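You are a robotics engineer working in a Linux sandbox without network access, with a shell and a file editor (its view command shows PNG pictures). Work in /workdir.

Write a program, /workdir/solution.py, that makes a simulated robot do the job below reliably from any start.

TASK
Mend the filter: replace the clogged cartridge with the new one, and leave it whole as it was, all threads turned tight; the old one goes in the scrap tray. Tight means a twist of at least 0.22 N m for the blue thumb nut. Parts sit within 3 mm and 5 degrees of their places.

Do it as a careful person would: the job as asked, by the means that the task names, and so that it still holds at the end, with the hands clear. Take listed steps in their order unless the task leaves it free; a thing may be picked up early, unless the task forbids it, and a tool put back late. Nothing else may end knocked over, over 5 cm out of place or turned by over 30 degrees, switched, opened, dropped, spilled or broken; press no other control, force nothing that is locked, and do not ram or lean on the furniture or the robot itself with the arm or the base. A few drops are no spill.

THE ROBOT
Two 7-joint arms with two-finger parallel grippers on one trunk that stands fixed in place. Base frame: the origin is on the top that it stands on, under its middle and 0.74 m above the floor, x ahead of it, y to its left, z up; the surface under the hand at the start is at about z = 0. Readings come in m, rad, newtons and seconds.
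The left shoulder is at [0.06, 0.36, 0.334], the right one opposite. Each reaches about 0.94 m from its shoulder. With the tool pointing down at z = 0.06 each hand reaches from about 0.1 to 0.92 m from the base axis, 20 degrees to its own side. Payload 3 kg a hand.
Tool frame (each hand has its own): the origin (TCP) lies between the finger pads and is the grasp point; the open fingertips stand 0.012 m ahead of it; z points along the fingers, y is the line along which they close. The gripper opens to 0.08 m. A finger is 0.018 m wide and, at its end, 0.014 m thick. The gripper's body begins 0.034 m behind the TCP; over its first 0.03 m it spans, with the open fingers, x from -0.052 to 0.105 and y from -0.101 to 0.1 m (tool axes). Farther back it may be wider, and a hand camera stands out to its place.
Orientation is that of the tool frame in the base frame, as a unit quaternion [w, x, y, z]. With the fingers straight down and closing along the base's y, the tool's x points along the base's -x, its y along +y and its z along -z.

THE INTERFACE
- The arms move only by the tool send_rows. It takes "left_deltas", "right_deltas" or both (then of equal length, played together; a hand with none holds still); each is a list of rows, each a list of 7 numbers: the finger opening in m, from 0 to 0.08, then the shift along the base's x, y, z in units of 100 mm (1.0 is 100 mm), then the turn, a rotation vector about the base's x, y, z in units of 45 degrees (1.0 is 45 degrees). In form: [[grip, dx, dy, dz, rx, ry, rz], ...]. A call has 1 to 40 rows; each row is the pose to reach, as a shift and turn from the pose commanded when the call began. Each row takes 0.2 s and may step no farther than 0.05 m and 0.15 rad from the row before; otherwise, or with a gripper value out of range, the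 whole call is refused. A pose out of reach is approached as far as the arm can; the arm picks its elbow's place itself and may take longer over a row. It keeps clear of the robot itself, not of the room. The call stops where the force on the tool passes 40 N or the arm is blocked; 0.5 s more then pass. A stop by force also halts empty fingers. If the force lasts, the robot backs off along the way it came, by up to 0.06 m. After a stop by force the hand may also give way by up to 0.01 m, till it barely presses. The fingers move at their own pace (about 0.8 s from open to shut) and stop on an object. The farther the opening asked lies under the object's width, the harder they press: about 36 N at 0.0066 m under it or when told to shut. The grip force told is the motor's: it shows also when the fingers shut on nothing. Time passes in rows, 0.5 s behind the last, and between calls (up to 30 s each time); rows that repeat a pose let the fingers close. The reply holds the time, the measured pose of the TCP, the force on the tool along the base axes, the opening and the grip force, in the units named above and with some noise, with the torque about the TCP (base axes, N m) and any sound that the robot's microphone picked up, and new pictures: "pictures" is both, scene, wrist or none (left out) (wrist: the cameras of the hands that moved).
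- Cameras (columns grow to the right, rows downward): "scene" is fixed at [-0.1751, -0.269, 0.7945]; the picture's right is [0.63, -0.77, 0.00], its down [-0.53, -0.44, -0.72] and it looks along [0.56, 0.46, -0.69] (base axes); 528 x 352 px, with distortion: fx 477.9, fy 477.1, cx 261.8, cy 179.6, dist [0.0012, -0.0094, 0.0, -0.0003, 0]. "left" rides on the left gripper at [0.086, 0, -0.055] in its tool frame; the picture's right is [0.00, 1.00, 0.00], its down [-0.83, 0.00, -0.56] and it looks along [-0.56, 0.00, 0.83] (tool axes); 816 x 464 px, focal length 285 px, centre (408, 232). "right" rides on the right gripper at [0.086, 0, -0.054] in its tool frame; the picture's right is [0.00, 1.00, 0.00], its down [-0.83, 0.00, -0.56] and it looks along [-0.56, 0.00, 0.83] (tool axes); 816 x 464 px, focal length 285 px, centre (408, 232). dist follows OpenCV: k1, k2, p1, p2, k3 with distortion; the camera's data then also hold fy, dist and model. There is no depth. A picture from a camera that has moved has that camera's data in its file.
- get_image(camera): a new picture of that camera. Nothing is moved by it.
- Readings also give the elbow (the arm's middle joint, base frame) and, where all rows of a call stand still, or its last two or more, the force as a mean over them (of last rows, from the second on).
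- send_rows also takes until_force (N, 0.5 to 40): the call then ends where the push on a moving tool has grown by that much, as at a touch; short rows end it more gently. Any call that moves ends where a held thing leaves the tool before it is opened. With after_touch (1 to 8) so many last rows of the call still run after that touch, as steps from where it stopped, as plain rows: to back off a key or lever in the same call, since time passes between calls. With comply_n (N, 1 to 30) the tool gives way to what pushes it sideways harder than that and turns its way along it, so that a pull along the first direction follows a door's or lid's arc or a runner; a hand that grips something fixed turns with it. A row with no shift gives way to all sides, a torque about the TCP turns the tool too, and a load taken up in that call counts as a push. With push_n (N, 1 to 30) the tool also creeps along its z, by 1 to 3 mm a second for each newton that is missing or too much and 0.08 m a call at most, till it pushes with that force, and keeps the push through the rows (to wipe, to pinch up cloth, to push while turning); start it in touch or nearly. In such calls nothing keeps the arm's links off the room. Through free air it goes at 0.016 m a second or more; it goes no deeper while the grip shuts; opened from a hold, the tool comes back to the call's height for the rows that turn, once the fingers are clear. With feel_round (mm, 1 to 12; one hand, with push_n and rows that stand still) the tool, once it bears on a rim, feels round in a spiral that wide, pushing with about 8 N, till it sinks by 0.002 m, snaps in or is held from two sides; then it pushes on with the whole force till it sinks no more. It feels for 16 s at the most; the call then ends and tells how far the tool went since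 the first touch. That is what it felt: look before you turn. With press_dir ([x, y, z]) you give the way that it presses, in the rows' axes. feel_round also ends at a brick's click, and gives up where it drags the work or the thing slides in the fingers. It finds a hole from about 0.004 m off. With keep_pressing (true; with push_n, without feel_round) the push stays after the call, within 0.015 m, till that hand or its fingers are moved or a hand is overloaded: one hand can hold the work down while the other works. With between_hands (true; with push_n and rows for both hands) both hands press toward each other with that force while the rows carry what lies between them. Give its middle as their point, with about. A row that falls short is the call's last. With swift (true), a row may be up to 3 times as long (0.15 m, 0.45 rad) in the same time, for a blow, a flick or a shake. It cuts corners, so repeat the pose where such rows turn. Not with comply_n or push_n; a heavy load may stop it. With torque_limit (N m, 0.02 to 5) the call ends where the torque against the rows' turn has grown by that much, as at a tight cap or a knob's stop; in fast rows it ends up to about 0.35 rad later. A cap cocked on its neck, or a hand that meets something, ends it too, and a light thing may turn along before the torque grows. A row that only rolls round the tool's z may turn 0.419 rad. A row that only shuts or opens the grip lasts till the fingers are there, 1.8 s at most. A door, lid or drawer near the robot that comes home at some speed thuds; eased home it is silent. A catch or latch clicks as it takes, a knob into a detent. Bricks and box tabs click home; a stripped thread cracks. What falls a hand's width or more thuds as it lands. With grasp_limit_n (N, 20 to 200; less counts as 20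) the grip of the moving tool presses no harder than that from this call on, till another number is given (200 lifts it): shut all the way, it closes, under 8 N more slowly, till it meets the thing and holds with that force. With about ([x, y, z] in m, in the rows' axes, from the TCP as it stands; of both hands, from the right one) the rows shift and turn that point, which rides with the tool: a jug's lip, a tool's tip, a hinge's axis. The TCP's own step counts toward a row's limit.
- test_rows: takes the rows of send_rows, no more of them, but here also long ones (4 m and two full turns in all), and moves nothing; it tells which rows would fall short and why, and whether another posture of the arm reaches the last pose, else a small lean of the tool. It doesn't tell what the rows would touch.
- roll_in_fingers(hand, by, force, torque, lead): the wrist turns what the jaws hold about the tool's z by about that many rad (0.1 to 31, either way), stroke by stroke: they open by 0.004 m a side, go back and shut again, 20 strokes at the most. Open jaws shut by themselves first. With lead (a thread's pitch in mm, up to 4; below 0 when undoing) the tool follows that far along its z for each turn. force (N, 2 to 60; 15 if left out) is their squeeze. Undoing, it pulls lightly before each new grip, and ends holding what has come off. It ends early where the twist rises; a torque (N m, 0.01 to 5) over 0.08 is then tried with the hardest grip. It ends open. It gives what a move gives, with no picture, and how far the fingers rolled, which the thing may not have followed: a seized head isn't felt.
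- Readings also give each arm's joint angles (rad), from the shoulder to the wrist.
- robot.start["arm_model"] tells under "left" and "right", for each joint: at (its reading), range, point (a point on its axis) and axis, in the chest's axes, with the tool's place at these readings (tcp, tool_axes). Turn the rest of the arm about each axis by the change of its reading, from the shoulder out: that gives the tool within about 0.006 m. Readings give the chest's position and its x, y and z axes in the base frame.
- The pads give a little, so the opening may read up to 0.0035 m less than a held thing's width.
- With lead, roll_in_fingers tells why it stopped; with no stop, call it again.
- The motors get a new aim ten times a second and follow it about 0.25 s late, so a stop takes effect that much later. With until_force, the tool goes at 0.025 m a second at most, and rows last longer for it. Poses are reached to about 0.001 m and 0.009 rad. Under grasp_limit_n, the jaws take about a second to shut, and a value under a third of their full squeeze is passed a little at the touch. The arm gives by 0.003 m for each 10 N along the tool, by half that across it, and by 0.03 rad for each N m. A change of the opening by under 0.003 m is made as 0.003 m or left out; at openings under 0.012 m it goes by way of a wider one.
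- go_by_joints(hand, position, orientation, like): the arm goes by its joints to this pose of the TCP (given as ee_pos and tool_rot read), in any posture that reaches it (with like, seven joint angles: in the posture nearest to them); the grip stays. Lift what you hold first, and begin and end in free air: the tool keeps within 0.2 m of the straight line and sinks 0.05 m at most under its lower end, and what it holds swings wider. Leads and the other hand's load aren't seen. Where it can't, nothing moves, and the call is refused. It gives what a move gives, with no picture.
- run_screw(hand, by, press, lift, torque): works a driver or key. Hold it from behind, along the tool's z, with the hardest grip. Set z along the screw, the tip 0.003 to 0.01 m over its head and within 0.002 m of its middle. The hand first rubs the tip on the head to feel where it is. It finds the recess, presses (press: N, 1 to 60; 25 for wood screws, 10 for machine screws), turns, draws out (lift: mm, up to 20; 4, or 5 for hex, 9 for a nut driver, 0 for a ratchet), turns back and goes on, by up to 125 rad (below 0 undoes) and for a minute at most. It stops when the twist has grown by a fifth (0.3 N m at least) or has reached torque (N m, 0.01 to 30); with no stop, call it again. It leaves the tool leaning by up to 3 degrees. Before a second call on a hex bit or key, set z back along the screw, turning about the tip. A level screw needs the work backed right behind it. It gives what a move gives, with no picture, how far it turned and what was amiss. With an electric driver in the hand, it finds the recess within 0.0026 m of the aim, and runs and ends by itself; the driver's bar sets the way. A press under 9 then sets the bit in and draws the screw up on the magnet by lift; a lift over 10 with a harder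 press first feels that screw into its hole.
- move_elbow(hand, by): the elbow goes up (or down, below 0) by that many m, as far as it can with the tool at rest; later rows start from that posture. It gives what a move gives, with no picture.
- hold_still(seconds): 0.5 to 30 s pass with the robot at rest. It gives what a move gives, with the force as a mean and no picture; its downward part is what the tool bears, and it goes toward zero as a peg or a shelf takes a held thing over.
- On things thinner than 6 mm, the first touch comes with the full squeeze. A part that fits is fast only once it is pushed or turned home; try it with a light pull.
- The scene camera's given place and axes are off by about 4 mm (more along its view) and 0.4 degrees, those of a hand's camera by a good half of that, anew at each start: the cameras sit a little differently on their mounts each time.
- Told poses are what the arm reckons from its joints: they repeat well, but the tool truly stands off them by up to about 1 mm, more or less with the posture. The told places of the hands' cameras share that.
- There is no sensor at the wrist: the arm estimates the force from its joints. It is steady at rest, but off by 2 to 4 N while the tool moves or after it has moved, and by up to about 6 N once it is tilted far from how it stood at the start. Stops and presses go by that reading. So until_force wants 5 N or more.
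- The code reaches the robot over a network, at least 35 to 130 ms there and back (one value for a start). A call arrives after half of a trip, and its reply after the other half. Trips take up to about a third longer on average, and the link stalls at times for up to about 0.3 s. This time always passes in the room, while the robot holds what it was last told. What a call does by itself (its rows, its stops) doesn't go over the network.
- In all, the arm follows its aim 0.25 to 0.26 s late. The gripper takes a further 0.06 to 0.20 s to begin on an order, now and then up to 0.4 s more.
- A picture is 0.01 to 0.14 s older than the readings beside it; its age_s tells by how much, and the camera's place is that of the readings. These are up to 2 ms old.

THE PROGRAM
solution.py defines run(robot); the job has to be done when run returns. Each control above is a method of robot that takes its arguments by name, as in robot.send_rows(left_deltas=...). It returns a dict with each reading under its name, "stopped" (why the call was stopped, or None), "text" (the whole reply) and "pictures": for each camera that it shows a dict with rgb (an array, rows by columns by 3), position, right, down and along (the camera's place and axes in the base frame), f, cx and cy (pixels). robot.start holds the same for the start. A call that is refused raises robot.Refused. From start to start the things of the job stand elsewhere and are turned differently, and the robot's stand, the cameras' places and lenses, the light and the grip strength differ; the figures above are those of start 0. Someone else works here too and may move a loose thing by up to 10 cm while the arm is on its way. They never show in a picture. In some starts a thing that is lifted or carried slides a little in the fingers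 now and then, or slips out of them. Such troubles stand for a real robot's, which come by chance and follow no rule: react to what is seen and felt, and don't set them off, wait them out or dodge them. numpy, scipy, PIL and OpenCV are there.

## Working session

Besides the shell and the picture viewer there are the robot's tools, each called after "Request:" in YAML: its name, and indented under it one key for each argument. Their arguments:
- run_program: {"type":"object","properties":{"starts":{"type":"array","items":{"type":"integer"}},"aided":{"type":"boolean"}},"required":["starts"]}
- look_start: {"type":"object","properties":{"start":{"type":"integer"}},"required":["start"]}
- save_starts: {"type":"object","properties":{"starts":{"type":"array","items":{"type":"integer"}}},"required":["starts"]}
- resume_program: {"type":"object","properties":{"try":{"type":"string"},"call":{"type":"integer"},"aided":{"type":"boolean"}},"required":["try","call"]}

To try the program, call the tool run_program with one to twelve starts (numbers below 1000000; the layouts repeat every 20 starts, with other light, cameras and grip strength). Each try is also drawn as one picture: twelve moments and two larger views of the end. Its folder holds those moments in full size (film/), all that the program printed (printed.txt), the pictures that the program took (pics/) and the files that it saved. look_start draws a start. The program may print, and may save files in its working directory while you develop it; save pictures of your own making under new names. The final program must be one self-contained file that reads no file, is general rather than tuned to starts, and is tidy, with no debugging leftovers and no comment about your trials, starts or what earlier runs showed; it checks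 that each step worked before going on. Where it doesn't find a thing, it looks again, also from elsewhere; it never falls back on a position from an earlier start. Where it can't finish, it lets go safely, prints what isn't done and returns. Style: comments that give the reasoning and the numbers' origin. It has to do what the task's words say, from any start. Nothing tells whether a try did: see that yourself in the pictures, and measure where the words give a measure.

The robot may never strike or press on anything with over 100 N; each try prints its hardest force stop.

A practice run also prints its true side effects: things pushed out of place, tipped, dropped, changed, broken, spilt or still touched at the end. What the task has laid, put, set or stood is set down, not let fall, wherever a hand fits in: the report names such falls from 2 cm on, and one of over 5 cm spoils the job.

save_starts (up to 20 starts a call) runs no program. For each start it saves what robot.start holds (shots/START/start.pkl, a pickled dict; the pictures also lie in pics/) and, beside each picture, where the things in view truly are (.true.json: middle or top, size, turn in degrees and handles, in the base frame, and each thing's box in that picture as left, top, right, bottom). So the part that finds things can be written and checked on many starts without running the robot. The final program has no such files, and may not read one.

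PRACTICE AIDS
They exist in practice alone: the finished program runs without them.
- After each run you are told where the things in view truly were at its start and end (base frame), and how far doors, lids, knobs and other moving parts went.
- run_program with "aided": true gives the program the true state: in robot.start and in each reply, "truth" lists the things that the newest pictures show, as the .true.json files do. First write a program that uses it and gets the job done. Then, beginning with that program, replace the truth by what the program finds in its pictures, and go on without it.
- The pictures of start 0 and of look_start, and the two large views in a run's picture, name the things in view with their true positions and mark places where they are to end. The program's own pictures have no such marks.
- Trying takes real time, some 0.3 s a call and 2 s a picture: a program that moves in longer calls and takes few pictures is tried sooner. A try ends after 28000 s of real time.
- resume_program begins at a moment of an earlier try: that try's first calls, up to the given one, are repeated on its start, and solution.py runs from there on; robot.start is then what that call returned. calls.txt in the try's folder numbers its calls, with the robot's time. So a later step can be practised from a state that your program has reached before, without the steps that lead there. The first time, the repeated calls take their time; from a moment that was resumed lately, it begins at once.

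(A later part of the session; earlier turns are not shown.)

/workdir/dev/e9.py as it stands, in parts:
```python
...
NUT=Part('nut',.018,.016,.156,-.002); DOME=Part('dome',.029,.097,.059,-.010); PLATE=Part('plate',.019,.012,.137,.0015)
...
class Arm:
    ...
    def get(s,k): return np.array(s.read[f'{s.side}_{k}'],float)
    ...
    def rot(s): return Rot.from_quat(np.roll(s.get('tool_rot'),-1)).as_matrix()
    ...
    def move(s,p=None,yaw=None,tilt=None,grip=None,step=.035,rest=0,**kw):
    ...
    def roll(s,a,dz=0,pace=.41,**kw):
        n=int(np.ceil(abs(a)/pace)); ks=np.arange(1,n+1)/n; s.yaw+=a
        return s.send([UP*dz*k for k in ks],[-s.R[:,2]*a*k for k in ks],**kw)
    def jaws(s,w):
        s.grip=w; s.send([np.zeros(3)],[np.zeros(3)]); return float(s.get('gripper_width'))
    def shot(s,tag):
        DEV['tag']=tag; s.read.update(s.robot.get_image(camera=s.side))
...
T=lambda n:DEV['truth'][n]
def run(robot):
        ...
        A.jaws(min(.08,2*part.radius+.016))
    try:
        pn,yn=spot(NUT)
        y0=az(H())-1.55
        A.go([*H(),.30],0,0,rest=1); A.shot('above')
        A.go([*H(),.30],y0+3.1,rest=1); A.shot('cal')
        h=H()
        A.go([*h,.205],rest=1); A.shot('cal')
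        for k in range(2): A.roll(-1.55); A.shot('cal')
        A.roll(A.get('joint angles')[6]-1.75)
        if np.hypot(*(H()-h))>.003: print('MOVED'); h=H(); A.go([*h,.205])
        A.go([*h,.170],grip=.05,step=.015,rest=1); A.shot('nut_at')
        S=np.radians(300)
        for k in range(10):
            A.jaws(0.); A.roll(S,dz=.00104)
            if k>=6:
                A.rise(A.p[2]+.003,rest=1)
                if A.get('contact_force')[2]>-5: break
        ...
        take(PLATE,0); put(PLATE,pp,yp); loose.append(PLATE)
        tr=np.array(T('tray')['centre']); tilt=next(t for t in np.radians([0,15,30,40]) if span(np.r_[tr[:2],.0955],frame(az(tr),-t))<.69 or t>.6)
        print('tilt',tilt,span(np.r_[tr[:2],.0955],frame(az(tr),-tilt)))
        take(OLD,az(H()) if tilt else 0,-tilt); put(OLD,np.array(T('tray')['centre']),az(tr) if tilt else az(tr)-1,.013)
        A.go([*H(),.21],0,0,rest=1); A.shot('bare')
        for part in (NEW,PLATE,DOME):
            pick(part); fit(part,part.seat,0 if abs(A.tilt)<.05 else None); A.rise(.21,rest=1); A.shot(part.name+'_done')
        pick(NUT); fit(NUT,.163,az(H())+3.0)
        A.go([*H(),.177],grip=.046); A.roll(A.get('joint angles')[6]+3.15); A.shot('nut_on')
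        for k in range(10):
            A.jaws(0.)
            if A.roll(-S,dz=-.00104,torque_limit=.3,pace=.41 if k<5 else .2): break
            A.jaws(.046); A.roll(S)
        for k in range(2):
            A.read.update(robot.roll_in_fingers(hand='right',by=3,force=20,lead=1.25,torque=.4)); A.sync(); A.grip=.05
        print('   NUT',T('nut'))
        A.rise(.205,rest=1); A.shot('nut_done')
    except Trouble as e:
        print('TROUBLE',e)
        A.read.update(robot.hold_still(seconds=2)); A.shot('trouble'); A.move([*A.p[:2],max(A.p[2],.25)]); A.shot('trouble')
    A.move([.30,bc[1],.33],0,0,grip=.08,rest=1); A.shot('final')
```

```bash
cd /workdir; for s in 0 7; do grep -v "shot\|jaws" runs/010_start$s/printed.txt | grep "spot\|pick\|tilt 0\.\|MOVED\|stopped\|INHAND\|short\|REFUSED" | sed -e 's/ q4=.*el=\[[^]]*\]//; s/stopped in row/S/; s/(right hand): the force on the tool changed by as much as was asked/force/' | cut -c1-220 | awk '!/INHAND/ || NR%1==0' | tail -62 | head -64; echo; done | cut -c1-200 | head -70; sed -n '/#216 /,$p' runs/010_start7/printed.txt | grep -o "|| .*"
```

```text
spot nut (np.float64(0.02359528910159476), array([0.219, 0.073, 0.023]), np.float64(0.6080113641724263), np.float64(0.031853490319121054))
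   INHAND nut [-0.3, 0.3, 5.8] tilt 0
   INHAND nut [-0.1, 0.2, 5.3] tilt 0
   INHAND nut [-0.2, 0.1, 5.7] tilt 0
  #61 t=104/188 r move<put p=[218.7, 73.5, 22.6] F=[0.4, -1.5, 1.2] w=0.0329 S 6 force || nut=[0.219, 0.073, 0.017] tilt 0 yaw -77.0
spot plate (np.float64(0.020201867675085472), array([ 0.22  , -0.034 ,  0.0225]), np.float64(-0.28172565571746855), np.float64(0.028581525380815685))
spot dome (np.float64(0.024656847119555802), array([0.362, 0.048, 0.096]), np.float64(0.06093468500850563), np.float64(0.03190157814216757))
   INHAND dome [-0.1, -0.5, 38.3] tilt 0
   INHAND dome [0.2, -0.2, 38.9] tilt 0
   INHAND dome [0.5, -0.1, 38.9] tilt 0
   INHAND dome [0.6, -0.1, 38.8] tilt 0
  #78 t=122/215 r move<put p=[362.3, 48.2, 96.1] F=[0.8, -1.8, 1.3] w=0.0566 S 7 force || dome=[0.362, 0.048, 0.058] tilt 0 yaw -77.0
spot plate (np.float64(0.020201867675085472), array([ 0.22  , -0.034 ,  0.0225]), np.float64(-0.28172565571746855), np.float64(0.028581525380815685))
   INHAND plate [0.4, -0.5, 7.7] tilt 0
   INHAND plate [1.1, -0.6, 7.7] tilt 0
   INHAND plate [0.3, 0.2, 7.8] tilt 0
   INHAND plate [0.2, -0.5, 7.8] tilt 0
  #95 t=139/236 r move<put p=[220.2, -34.8, 22.7] F=[0.8, -1.5, 2.8] w=0.0366 S 6 force || plate=[0.22, -0.035, 0.015] tilt 0 yaw -97.0
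tilt 0.5235987755982988 0.683898188802876
   INHAND old [21.6, 0.8, 37.5] tilt 0
   INHAND old [21.8, -0.1, 37.2] tilt 0
   INHAND old [22.0, 0.7, 37.8] tilt 0
   INHAND old [21.6, -0.1, 36.7] tilt 1
  #112 t=160/259 r move<put p=[321.8, 455.0, 95.4] F=[0.6, -0.9, 2.8] w=0.04 S 7 force || old=[0.321, 0.455, 0.052] tilt 1 yaw -76.0
pick new (np.float64(0.02267610710818288), np.float64(0.7746309639390407), np.float64(0.0))
  #119 t=169/267 r move<go<pick p=[318.9, -58.4, 209.6] F=[1.3, -0.8, 1.4] w=0.0799
  #121 t=171/269 r move<go<pick p=[319.6, -58.2, 130.9] F=[2.0, -0.9, 2.1] w=0.0799
  #123 t=172/270 r move<go<pick p=[319.3, -58.1, 91.0] F=[2.0, -1.4, 1.1] w=0.0629
   INHAND new [0.3, 0.4, 43.1] tilt 0
   INHAND new [0.5, -0.2, 43.2] tilt 0
  #131 t=185/287 r move<fit p=[294.9, 206.5, 141.2] F=[1.8, -2.7, 2.5] w=0.0392 S 25 force || new=[0.294, 0.206, 0.098] tilt 0 yaw -11.0
   INHAND new [1.0, -0.2, 43.2] tilt 0
pick plate (np.float64(0.024936572395307673), np.float64(-0.021142534897442777), np.float64(0.0))
  #136 t=190/292 r move<go<pick p=[220.1, -34.9, 209.4] F=[2.1, -1.8, 2.9] w=0.0573
  #138 t=192/293 r move<go<pick p=[220.1, -35.2, 62.2] F=[1.1, -2.1, 1.7] w=0.0573
  #140 t=193/295 r move<go<pick p=[219.8, -34.9, 22.4] F=[1.6, -2.9, 2.3] w=0.0603
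   INHAND plate [-0.2, -0.1, 7.4] tilt 0
   INHAND plate [0.0, 0.4, 7.9] tilt 0
  #148 t=203/310 r move<fit p=[293.9, 205.8, 150.2] F=[-0.4, -0.8, 2.3] w=0.037 S 10 force || plate=[0.294, 0.206, 0.143] tilt 0 yaw -96.0
   INHAND plate [-0.1, 0.2, 7.2] tilt 0
pick dome (np.float64(0.024817195944974484), np.float64(0.06093468500850541), np.float64(0.0))
  #153 t=208/315 r move<go<pick p=[361.8, 47.3, 210.1] F=[1.1, -1.3, 1.5] w=0.054
  #155 t=209/316 r move<go<pick p=[361.5, 47.4, 135.8] F=[1.3, -1.5, 1.5] w=0.054
  #157 t=211/318 r move<go<pick p=[362.4, 47.7, 96.6] F=[0.1, -1.6, 1.8] w=0.0799
   INHAND dome [-0.5, -0.1, 38.8] tilt 0
   INHAND dome [-0.4, -1.0, 38.9] tilt 0
  #165 t=223/337 r move<fit p=[293.7, 206.9, 146.3] F=[0.4, -2.0, 2.9] w=0.0566 S 25 force || dome=[0.294, 0.207, 0.108] tilt 0 yaw -81.0
   INHAND dome [-0.3, -0.1, 38.3] tilt 0
pick nut (np.float64(0.023961364070880172), np.float64(0.3462119763732766), np.float64(0.0))
  #170 t=227/341 r move<go<pick p=[219.0, 71.9, 210.3] F=[1.6, -0.2, 0.4] w=0.0736
  #172 t=229/343 r move<go<pick p=[218.8, 72.4, 62.5] F=[1.8, -2.1, 1.7] w=0.0736
  #174 t=230/345 r move<go<pick p=[219.0, 72.1, 22.9] F=[1.4, -1.3, 1.0] w=0.0577
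   INHAND nut [0.0, 0.0, 5.6] tilt 0
   INHAND nut [-0.9, -0.0, 6.0] tilt 0
  #183 t=244/365 r move<fit p=[294.3, 206.3, 177.2] F=[1.3, -1.3, 1.8] w=0.0348 S 4 force || nut=[0.294, 0.206, 0.171] tilt 0 yaw 142.0
   INHAND nut [-0.4, -0.1, 6.2] tilt 0
  #218 t=323/522 r roll p=[293.7, 205.8, 169.8] F=[2.3, -1.8, 2.7] w=0.0329 S 9 (right hand): the torque grew by the amount asked
  #219 t=336/548 r  p=[293.8, 206.0, 169.4] F=[2.6, -2.2, -0.7] w=0.0511 fingers rolled: 0.017 strokes: 2 stopped: the twist at the wrist rose to the torque asked for
  #220 t=350/574 r  p=[293.5, 205.9, 169.1] F=[0.9, -0.8, 1.2] w=0.0511 fingers rolled: 0.017 strokes: 2 stopped: the twist at the wrist rose to the torque asked for

spot nut (np.float64(0.024300794372775127), array([ 0.269, -0.105,  0.023]), np.float64(0.5351473592096605), np.float64(0.03465324186495506))
   INHAND nut [0.0, 0.3, 5.5] tilt 0
   INHAND nut [0.2, 0.5, 5.3] tilt 0
   INHAND nut [0.2, 0.3, 5.9] tilt 0
  #61 t=108/180 r move<put p=[269.2, -105.7, 23.0] F=[1.3, -1.0, 4.0] w=0.0351 S 6 force || nut=[0.269, -0.106, 0.017] tilt 0 yaw -21.0
spot plate (np.float64(0.021505053134545465), array([ 0.378 , -0.14  ,  0.0225]), np.float64(1.3033492463247396), np.float64(0.030825016435428308))
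spot dome (np.float64(0.007912304395500494), array([ 0.46 , -0.058,  0.096]), np.float64(1.8684239127328515), np.float64(0.017536344601774806))
   INHAND dome [0.6, 0.6, 38.1] tilt 0
   INHAND dome [0.5, 0.6, 38.0] tilt 0
   INHAND dome [-0.3, 0.6, 38.5] tilt 0
```

View /workdir/runs/010_start0/film.png

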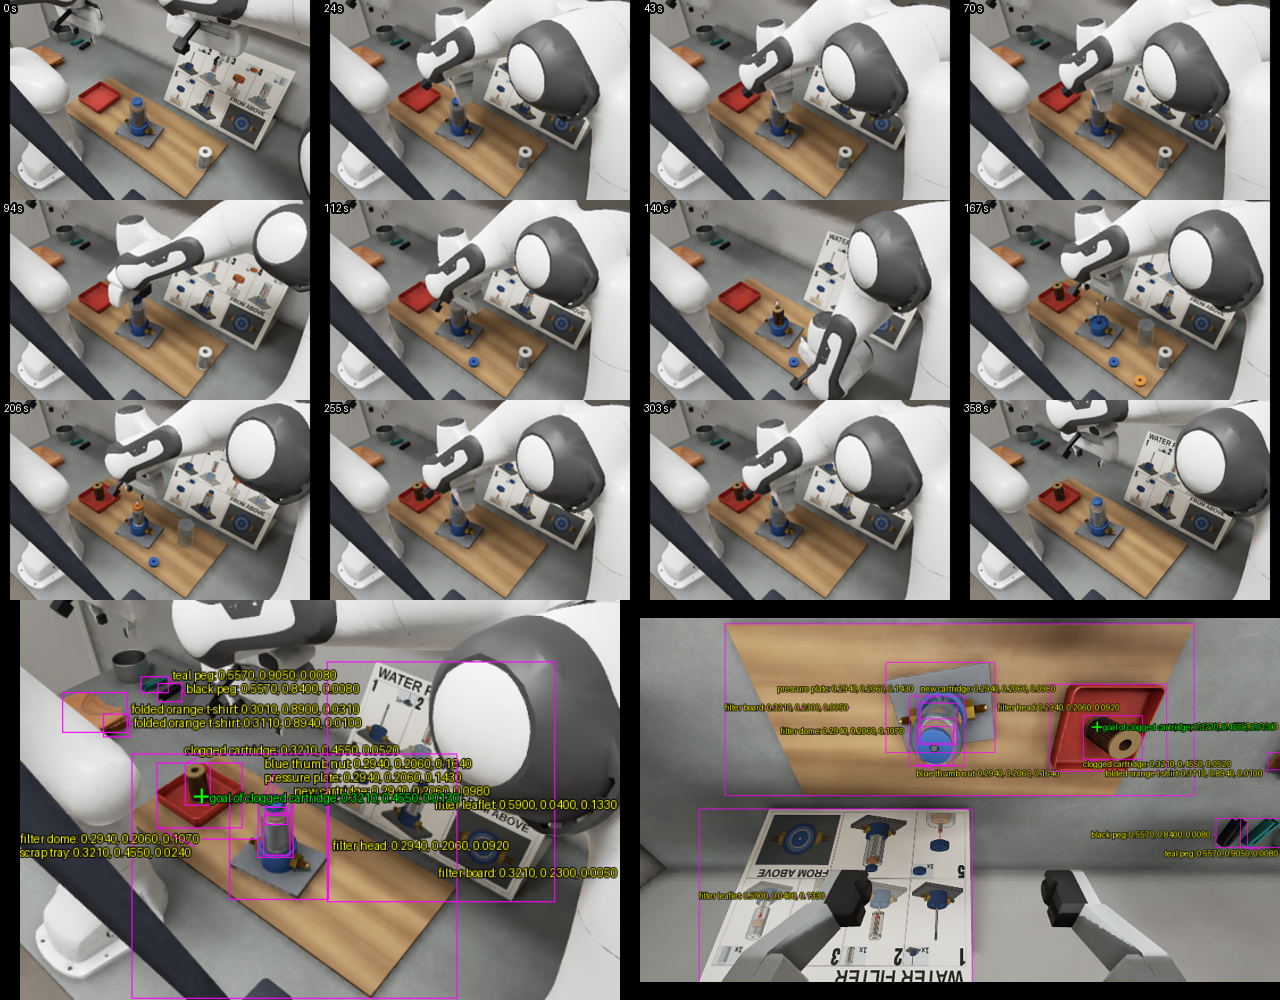

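```bash
cd /workdir; for r in 005_start2 006_start2; do echo $r; cat runs/$r/printed.txt | sed -e 's/real=[0-9]* //; s/ q4=[-0-9.]*//; s/p=\[[^]]*\] e=\[[^]]*\] //; s/F=\[[^]]*\] //; s/; the commanded.*//' | grep -v "filter head" | cut -c1-170 | awk '/TRUTH/{printf " | %s %s\n",$(NF-3),$(NF-2);next}{printf "\n%s",$0}' | grep -v '^$' | tail -48; done
```

```text
005_start2
roll       t=57.9 r=[ 0.   0.  -0.2] T=[0.05, -0.11, 0.12] w=0.0351 gf=39.0 q7=0.428
MEAS do cmd 17.0 hand 16.8 q7 0.428 nut -73.0 [0.333, -0.076, 0.164] head -103.0 [0.08, 0.08, 0.08, 0.09] 0.082 0.0351
roll       t=63.0 r=[0.  0.  0.1] T=[0.1, 0.06, 0.23] w=0.0351 gf=38.8 q7=0.49
MEAS do cmd 13.0 hand 12.86 q7 0.494 nut -77.0 [0.333, -0.076, 0.164] head -103.0 [0.24, 0.25, 0.24, 0.24] 0.242 0.0351
roll       t=68.0 r=[0.  0.  0.1] T=[0.17, 0.3, 0.18] w=0.0351 gf=39.2 q7=0.56
MEAS do cmd 9.0 hand 9.06 q7 0.56 nut -80.0 [0.333, -0.076, 0.164] head -103.0 [0.16, 0.16, 0.16, 0.17] 0.162 0.0351
roll       t=73.1 r=[0. 0. 0.] T=[-0.06, 0.17, 0.3] w=0.0351 gf=39.0 q7=0.63
MEAS do cmd 5.0 hand 5.04 q7 0.63 nut -84.0 [0.333, -0.076, 0.164] head -103.0 [0.28, 0.28, 0.28, 0.28] 0.28 0.0351
roll       t=78.1 r=[0.  0.  0.1] T=[-0.18, 0.25, 0.12] w=0.0351 gf=39.0 q7=0.695
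MEAS do cmd 1.0 hand 1.15 q7 0.695 nut -88.0 [0.333, -0.076, 0.164] head -103.0 [0.11, 0.1, 0.1, 0.1] 0.103 0.0351
roll       t=83.2 r=[0.  0.  0.1] T=[0.07, 0.18, 0.05] w=0.0351 gf=38.2 q7=0.763
MEAS do cmd -3.0 hand -2.75 q7 0.763 nut -92.0 [0.333, -0.076, 0.164] head -103.0 [0.04, -0.01, 0.01, 0.04] 0.02 0.0351
roll       t=88.2 r=[ 0.1 -0.   0.3] T=[0.0, 0.13, -0.01] w=0.0351 gf=39.6 q7=0.827
MEAS do cmd -7.0 hand -6.65 q7 0.829 nut -96.0 [0.333, -0.076, 0.164] head -103.0 [-0.04, 0.03, 0.03, -0.01] 0.002 0.0351
roll       t=93.3 r=[0.  0.  0.1] T=[0.39, 0.2, 0.14] w=0.0351 gf=38.5 q7=0.901
MEAS do cmd -11.0 hand -11.14 q7 0.902 nut -100.0 [0.333, -0.076, 0.164] head -103.0 [-0.05, 0.01, 0.11, -0.04] 0.008 0.0351
roll       t=98.3 r=[0.  0.  0.3] T=[-0.07, 0.0, 0.06] w=0.0351 gf=38.6 q7=0.963
MEAS do cmd -15.0 hand -14.82 q7 0.965 nut -104.0 [0.333, -0.076, 0.164] head -103.0 [0.0, 0.16, 0.17, 0.02] 0.088 0.0351
roll       t=103.4 r=[0.  0.  0.4] T=[0.13, 0.06, 0.32] w=0.0351 gf=39.0 q7=1.031
MEAS do cmd -19.0 hand -18.89 q7 1.035 nut -108.0 [0.333, -0.076, 0.164] head -103.0 [0.31, 0.22, 0.23, 0.06] 0.205 0.0351
roll       t=108.5 r=[0.  0.  0.3] T=[0.04, 0.02, 0.43] w=0.0351 gf=38.5 q7=1.1
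MEAS do cmd -23.0 hand -23.07 q7 1.105 nut -112.0 [0.333, -0.076, 0.164] head -103.0 [0.29, 0.3, 0.28, 0.29] 0.29 0.0351
roll       t=113.5 r=[0.  0.  0.7] T=[-0.08, 0.27, 0.49] w=0.0351 gf=39.0 q7=1.162
MEAS do cmd -27.0 hand -26.82 q7 1.169 nut -115.0 [0.333, -0.076, 0.164] head -103.0 [0.21, 0.22, 0.23, 0.13] 0.198 0.0351
roll       t=118.5 r=[0.  0.  0.5] T=[0.17, 0.16, 0.5] w=0.0351 gf=38.9 q7=1.232
MEAS do cmd -31.0 hand -31.1 q7 1.241 nut -117.0 [0.333, -0.076, 0.164] head -103.0 [0.35, 0.23, 0.24, 0.22] 0.26 0.0351
roll       t=123.6 r=[0.  0.  0.4] T=[-0.08, 0.35, 0.51] w=0.0349 gf=37.2 q7=1.302
MEAS do cmd -35.0 hand -35.17 q7 1.311 nut -117.0 [0.333, -0.076, 0.164] head -103.0 [0.4, 0.22, 0.18, 0.23] 0.258 0.0349
roll       t=128.6 r=[0.  0.  0.5] T=[0.26, 0.34, 0.28] w=0.0344 gf=36.9 q7=1.368
MEAS do cmd -39.0 hand -39.15 q7 1.381 nut -117.0 [0.333, -0.076, 0.164] head -103.0 [0.15, 0.09, 0.05, 0.04] 0.082 0.0344
roll       t=133.7 r=[ 0.1 -0.   0.2] T=[0.17, 0.44, 0.19] w=0.0338 gf=33.7 q7=1.44
MEAS do cmd -43.0 hand -43.07 q7 1.445 nut -117.0 [0.333, -0.076, 0.164] head -103.0 [0.12, 0.02, 0.09, 0.04] 0.067 0.0338
roll       t=138.8 r=[ 0.   0.  -0.2] T=[-0.03, 0.32, 0.06] w=0.0332 gf=30.6 q7=1.515
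MEAS do cmd -47.0 hand -47.39 q7 1.517 nut -116.0 [0.333, -0.076, 0.164] head -103.0 [-0.08, 0.08, -0.06, 0.11] 0.012 0.0328
roll       t=143.9 r=[0.  0.  0.7] T=[0.05, 0.3, 0.46] w=0.0328 gf=38.1 q7=1.567
MEAS do cmd -51.0 hand -50.93 q7 1.578 nut -119.0 [0.333, -0.076, 0.164] head -103.0 [0.31, 0.09, 0.11, 0.19] 0.175 0.0328
roll       t=148.9 r=[-0.1 -0.1  0.7] T=[-0.25, 0.29, 0.45] w=0.0328 gf=38.2 q7=1.635
MEAS do cmd -55.0 hand -54.92 q7 1.646 nut -123.0 [0.333, -0.076, 0.164] head -103.0 [0.42, 0.24, 0.19, 0.29] 0.285 0.0328
roll       t=154.0 r=[-0.1 -0.1  1.1] T=[-0.13, 0.25, 0.73] w=0.0328 gf=38.0 q7=1.696
MEAS do cmd -59.0 hand -58.57 q7 1.71 nut -126.0 [0.333, -0.076, 0.164] head -103.0 [0.59, 0.4, 0.28, 0.31] 0.395 0.0328
roll       t=159.0 r=[-0.1 -0.1  1.3] T=[-0.14, 0.2, 0.62] w=0.0328 gf=37.6 q7=1.761
MEAS do cmd -63.0 hand -62.52 q7 1.775 nut -130.0 [0.333, -0.076, 0.164] head -103.0 [0.62, 0.32, 0.59, 0.19] 0.43 0.0328
roll       t=164.1 r=[-0.1 -0.1  1.1] T=[-0.16, 0.29, 0.6] w=0.0328 gf=38.3 q7=1.833
MEAS do cmd -67.0 hand -66.74 q7 1.845 nut -134.0 [0.333, -0.076, 0.164] head -103.0 [0.42, 0.21, 0.17, 0.29] 0.272 0.0328
roll       t=169.1 r=[-0.1 -0.1  1.4] T=[0.05, 0.32, 0.95] w=0.0328 gf=38.3 q7=1.895
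MEAS do cmd -71.0 hand -70.62 q7 1.913 nut -137.0 [0.333, -0.076, 0.164] head -103.0 [0.55, 0.48, 0.35, 0.21] 0.397 0.0328
jaw        t=174.4 r=[-0.2 -0.  -0. ] T=[0.16, 0.51, 0.12] w=0.0598 gf=0.0 q7=1.922
by         t=175.3 r=[-0.1 -0.1 -0. ] T=[-0.18, 0.37, -0.11] w=0.0598 gf=0.0 q7=1.874
006_start2
go         t=1.4 r=[0.  0.1 0. ] T=[0.07, -0.15, 0.06] w=0.08 gf=0.1 q7=0.648
go         t=2.7 r=[0. 0. 0.] T=[-0.32, 0.12, 0.23] w=0.08 gf=0.0 q7=0.429
go         t=5.1 r=[-0.1  0.1  0. ] T=[0.07, -0.01, -0.19] w=0.08 gf=0.1 q7=0.161
go         t=7.8 r=[-0.1  0.  -0.1] T=[0.17, 0.07, -0.05] w=0.08 gf=0.0 q7=-0.476
go         t=9.4 r=[-0.1  0.   0. ] T=[0.0, 0.06, 0.11] w=0.08 gf=0.1 q7=0.672
go         t=10.7 r=[-0.1  0.2  0.1] T=[0.13, 0.2, 0.08] w=0.08 gf=0.0 q7=0.908
go         t=12.1 r=[-0.1  0.1  0.1] T=[-0.07, 0.24, 0.34] w=0.05 gf=0.0 q7=0.934
jaw        t=13.6 r=[0.  0.1 0.1] T=[-0.43, 0.29, 0.33] w=0.0351 gf=39.1 q7=0.93
roll       t=14.9 r=[-0.3 -0.1  0.3] T=[-0.14, 0.12, 0.32] w=0.0351 gf=38.8 q7=-0.595
RIF 0.22   t=30.7 r=[0. 0. 0.] T=[-0.28, 0.11, 0.16] w=0.054 gf=0.0 q7=1.429 fingers rolled: 1.693 strokes: 3 stopped: the twist at the wrist rose to the torque asked for | -110.0, 0,
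 | -103.0, 0,
RIF 0.22   t=54.2 r=[0. 0. 0.] T=[-0.08, 0.2, 0.03] w=0.051 gf=0.0 q7=-0.672 fingers rolled: 0.803 strokes: 2 stopped: the twist at the wrist rose to the torque asked for | -121.0, 0,
 | -103.0, 0,
RIF 0.30   t=67.2 r=[0. 0. 0.] T=[-0.15, 0.07, 0.12] w=0.051 gf=0.1 q7=-0.637 fingers rolled: 0.017 strokes: 2 stopped: the twist at the wrist rose to the torque asked fo | -123.0, 0,
 | -103.0, 0,
RIF 0.40   t=80.3 r=[0. 0. 0.] T=[-0.09, 0.27, 0.07] w=0.051 gf=0.0 q7=-0.593 fingers rolled: 0.017 strokes: 2 stopped: the twist at the wrist rose to the torque asked fo | -125.0, 0,
 | -103.0, 0,
RIF 0.60   t=101.2 r=[0. 0. 0.] T=[-0.06, 0.01, 0.3] w=0.0504 gf=0.0 q7=0.283 fingers rolled: 3.002 strokes: 3 | -128.0, 0,
 | -103.0, 0,
RIF 0.90   t=129.7 r=[0. 0. 0.] T=[-0.04, 0.13, 0.07] w=0.0523 gf=0.0 q7=0.541 fingers rolled: 2.286 strokes: 4 stopped: it turns too hard, or the strokes slip, at about  | -133.0, 0,
 | -104.0, 0,
RIF 1.30   t=148.0 r=[0. 0. 0.] T=[-0.05, 0.17, 0.14] w=0.0546 gf=0.0 q7=1.395 fingers rolled: 3.002 strokes: 3 | -137.0, 0,
 | -106.0, 0,
RIF 2.00   t=173.0 r=[0. 0. 0.] T=[-0.2, 0.31, 0.09] w=0.054 gf=0.0 q7=1.215 fingers rolled: 3.002 strokes: 3 | -139.0, 0,
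 | -108.0, 0,
go         t=174.0 r=[0. 0. 0.] T=[-0.2, 0.32, 0.09] w=0.0601 gf=0.1 q7=1.215
by         t=175.0 r=[ 0.1 -0.  -0. ] T=[-0.03, 0.17, -0.08] w=0.0601 gf=0.0 q7=1.164
```

```bash
cd /workdir; python - <<'E'
s=open('dev/e9.py').read()
old=s[s.index("        for k in range(2):\n            A.read.update(robot.roll_in"):s.index("        print('   NUT',T('nut'))")]
new='''        A.jaws(.046); A.roll(A.get('joint angles')[6]+1.); A.jaws(0.); last=0
        for k in range(24):
            A.roll(-np.radians(4))
            lag=Rot.from_matrix(A.rot@A.R.T).as_rotvec()[2]/.03; tz=A.get('torque')[2]
            print(f"   TW {k} lag {lag:.2f} tz {tz:.2f} w {A.get('gripper_width')} nut {T('nut')['yaw']} head {T('head')['yaw']}")
            tw=(lag+tz)/2
            if min(tw,last)>.45 or tw>.65: break
            last=tw
        A.jaws(.046)
'''
s=s.replace(old,new)
s=s.replace("A.get('joint angles')[6]+3.15","A.get('joint angles')[6]+3.35").replace("A.get('joint angles')[6]-1.75","A.get('joint angles')[6]-1.8")
s=s.replace("""A.move([*A.p[:2],max(A.p[2],.25)]); A.shot('trouble')""","""A.move([*A.p[:2],max(A.p[2],.25)]); A.shot('trouble')
        for v in (-.2,0,.2): A.move([.36,bc[1]+v,.33],0,0,rest=1); A.shot('trouble')""")
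s=s.replace("""            if A.roll(-S,dz=-.00104,torque_limit=.3,pace=.41 if k<5 else .2): break
""","""            st=A.roll(-S,dz=-.00104,torque_limit=.3,pace=.41 if k<5 else .2)
            print(f"   RUN {k} lag {Rot.from_matrix(A.rot@A.R.T).as_rotvec()[2]/.03:.2f} tz {A.get('torque')[2]} nut {T('nut')['yaw']} {T('nut')['centre']}")
            if st: break
""")
open('dev/e9.py','w').write(s)
E
cat dev/e9.py dev/wrap.py > solution.py; python -c "import ast;ast.parse(open('solution.py').read())"
```

```text
(no output)
```

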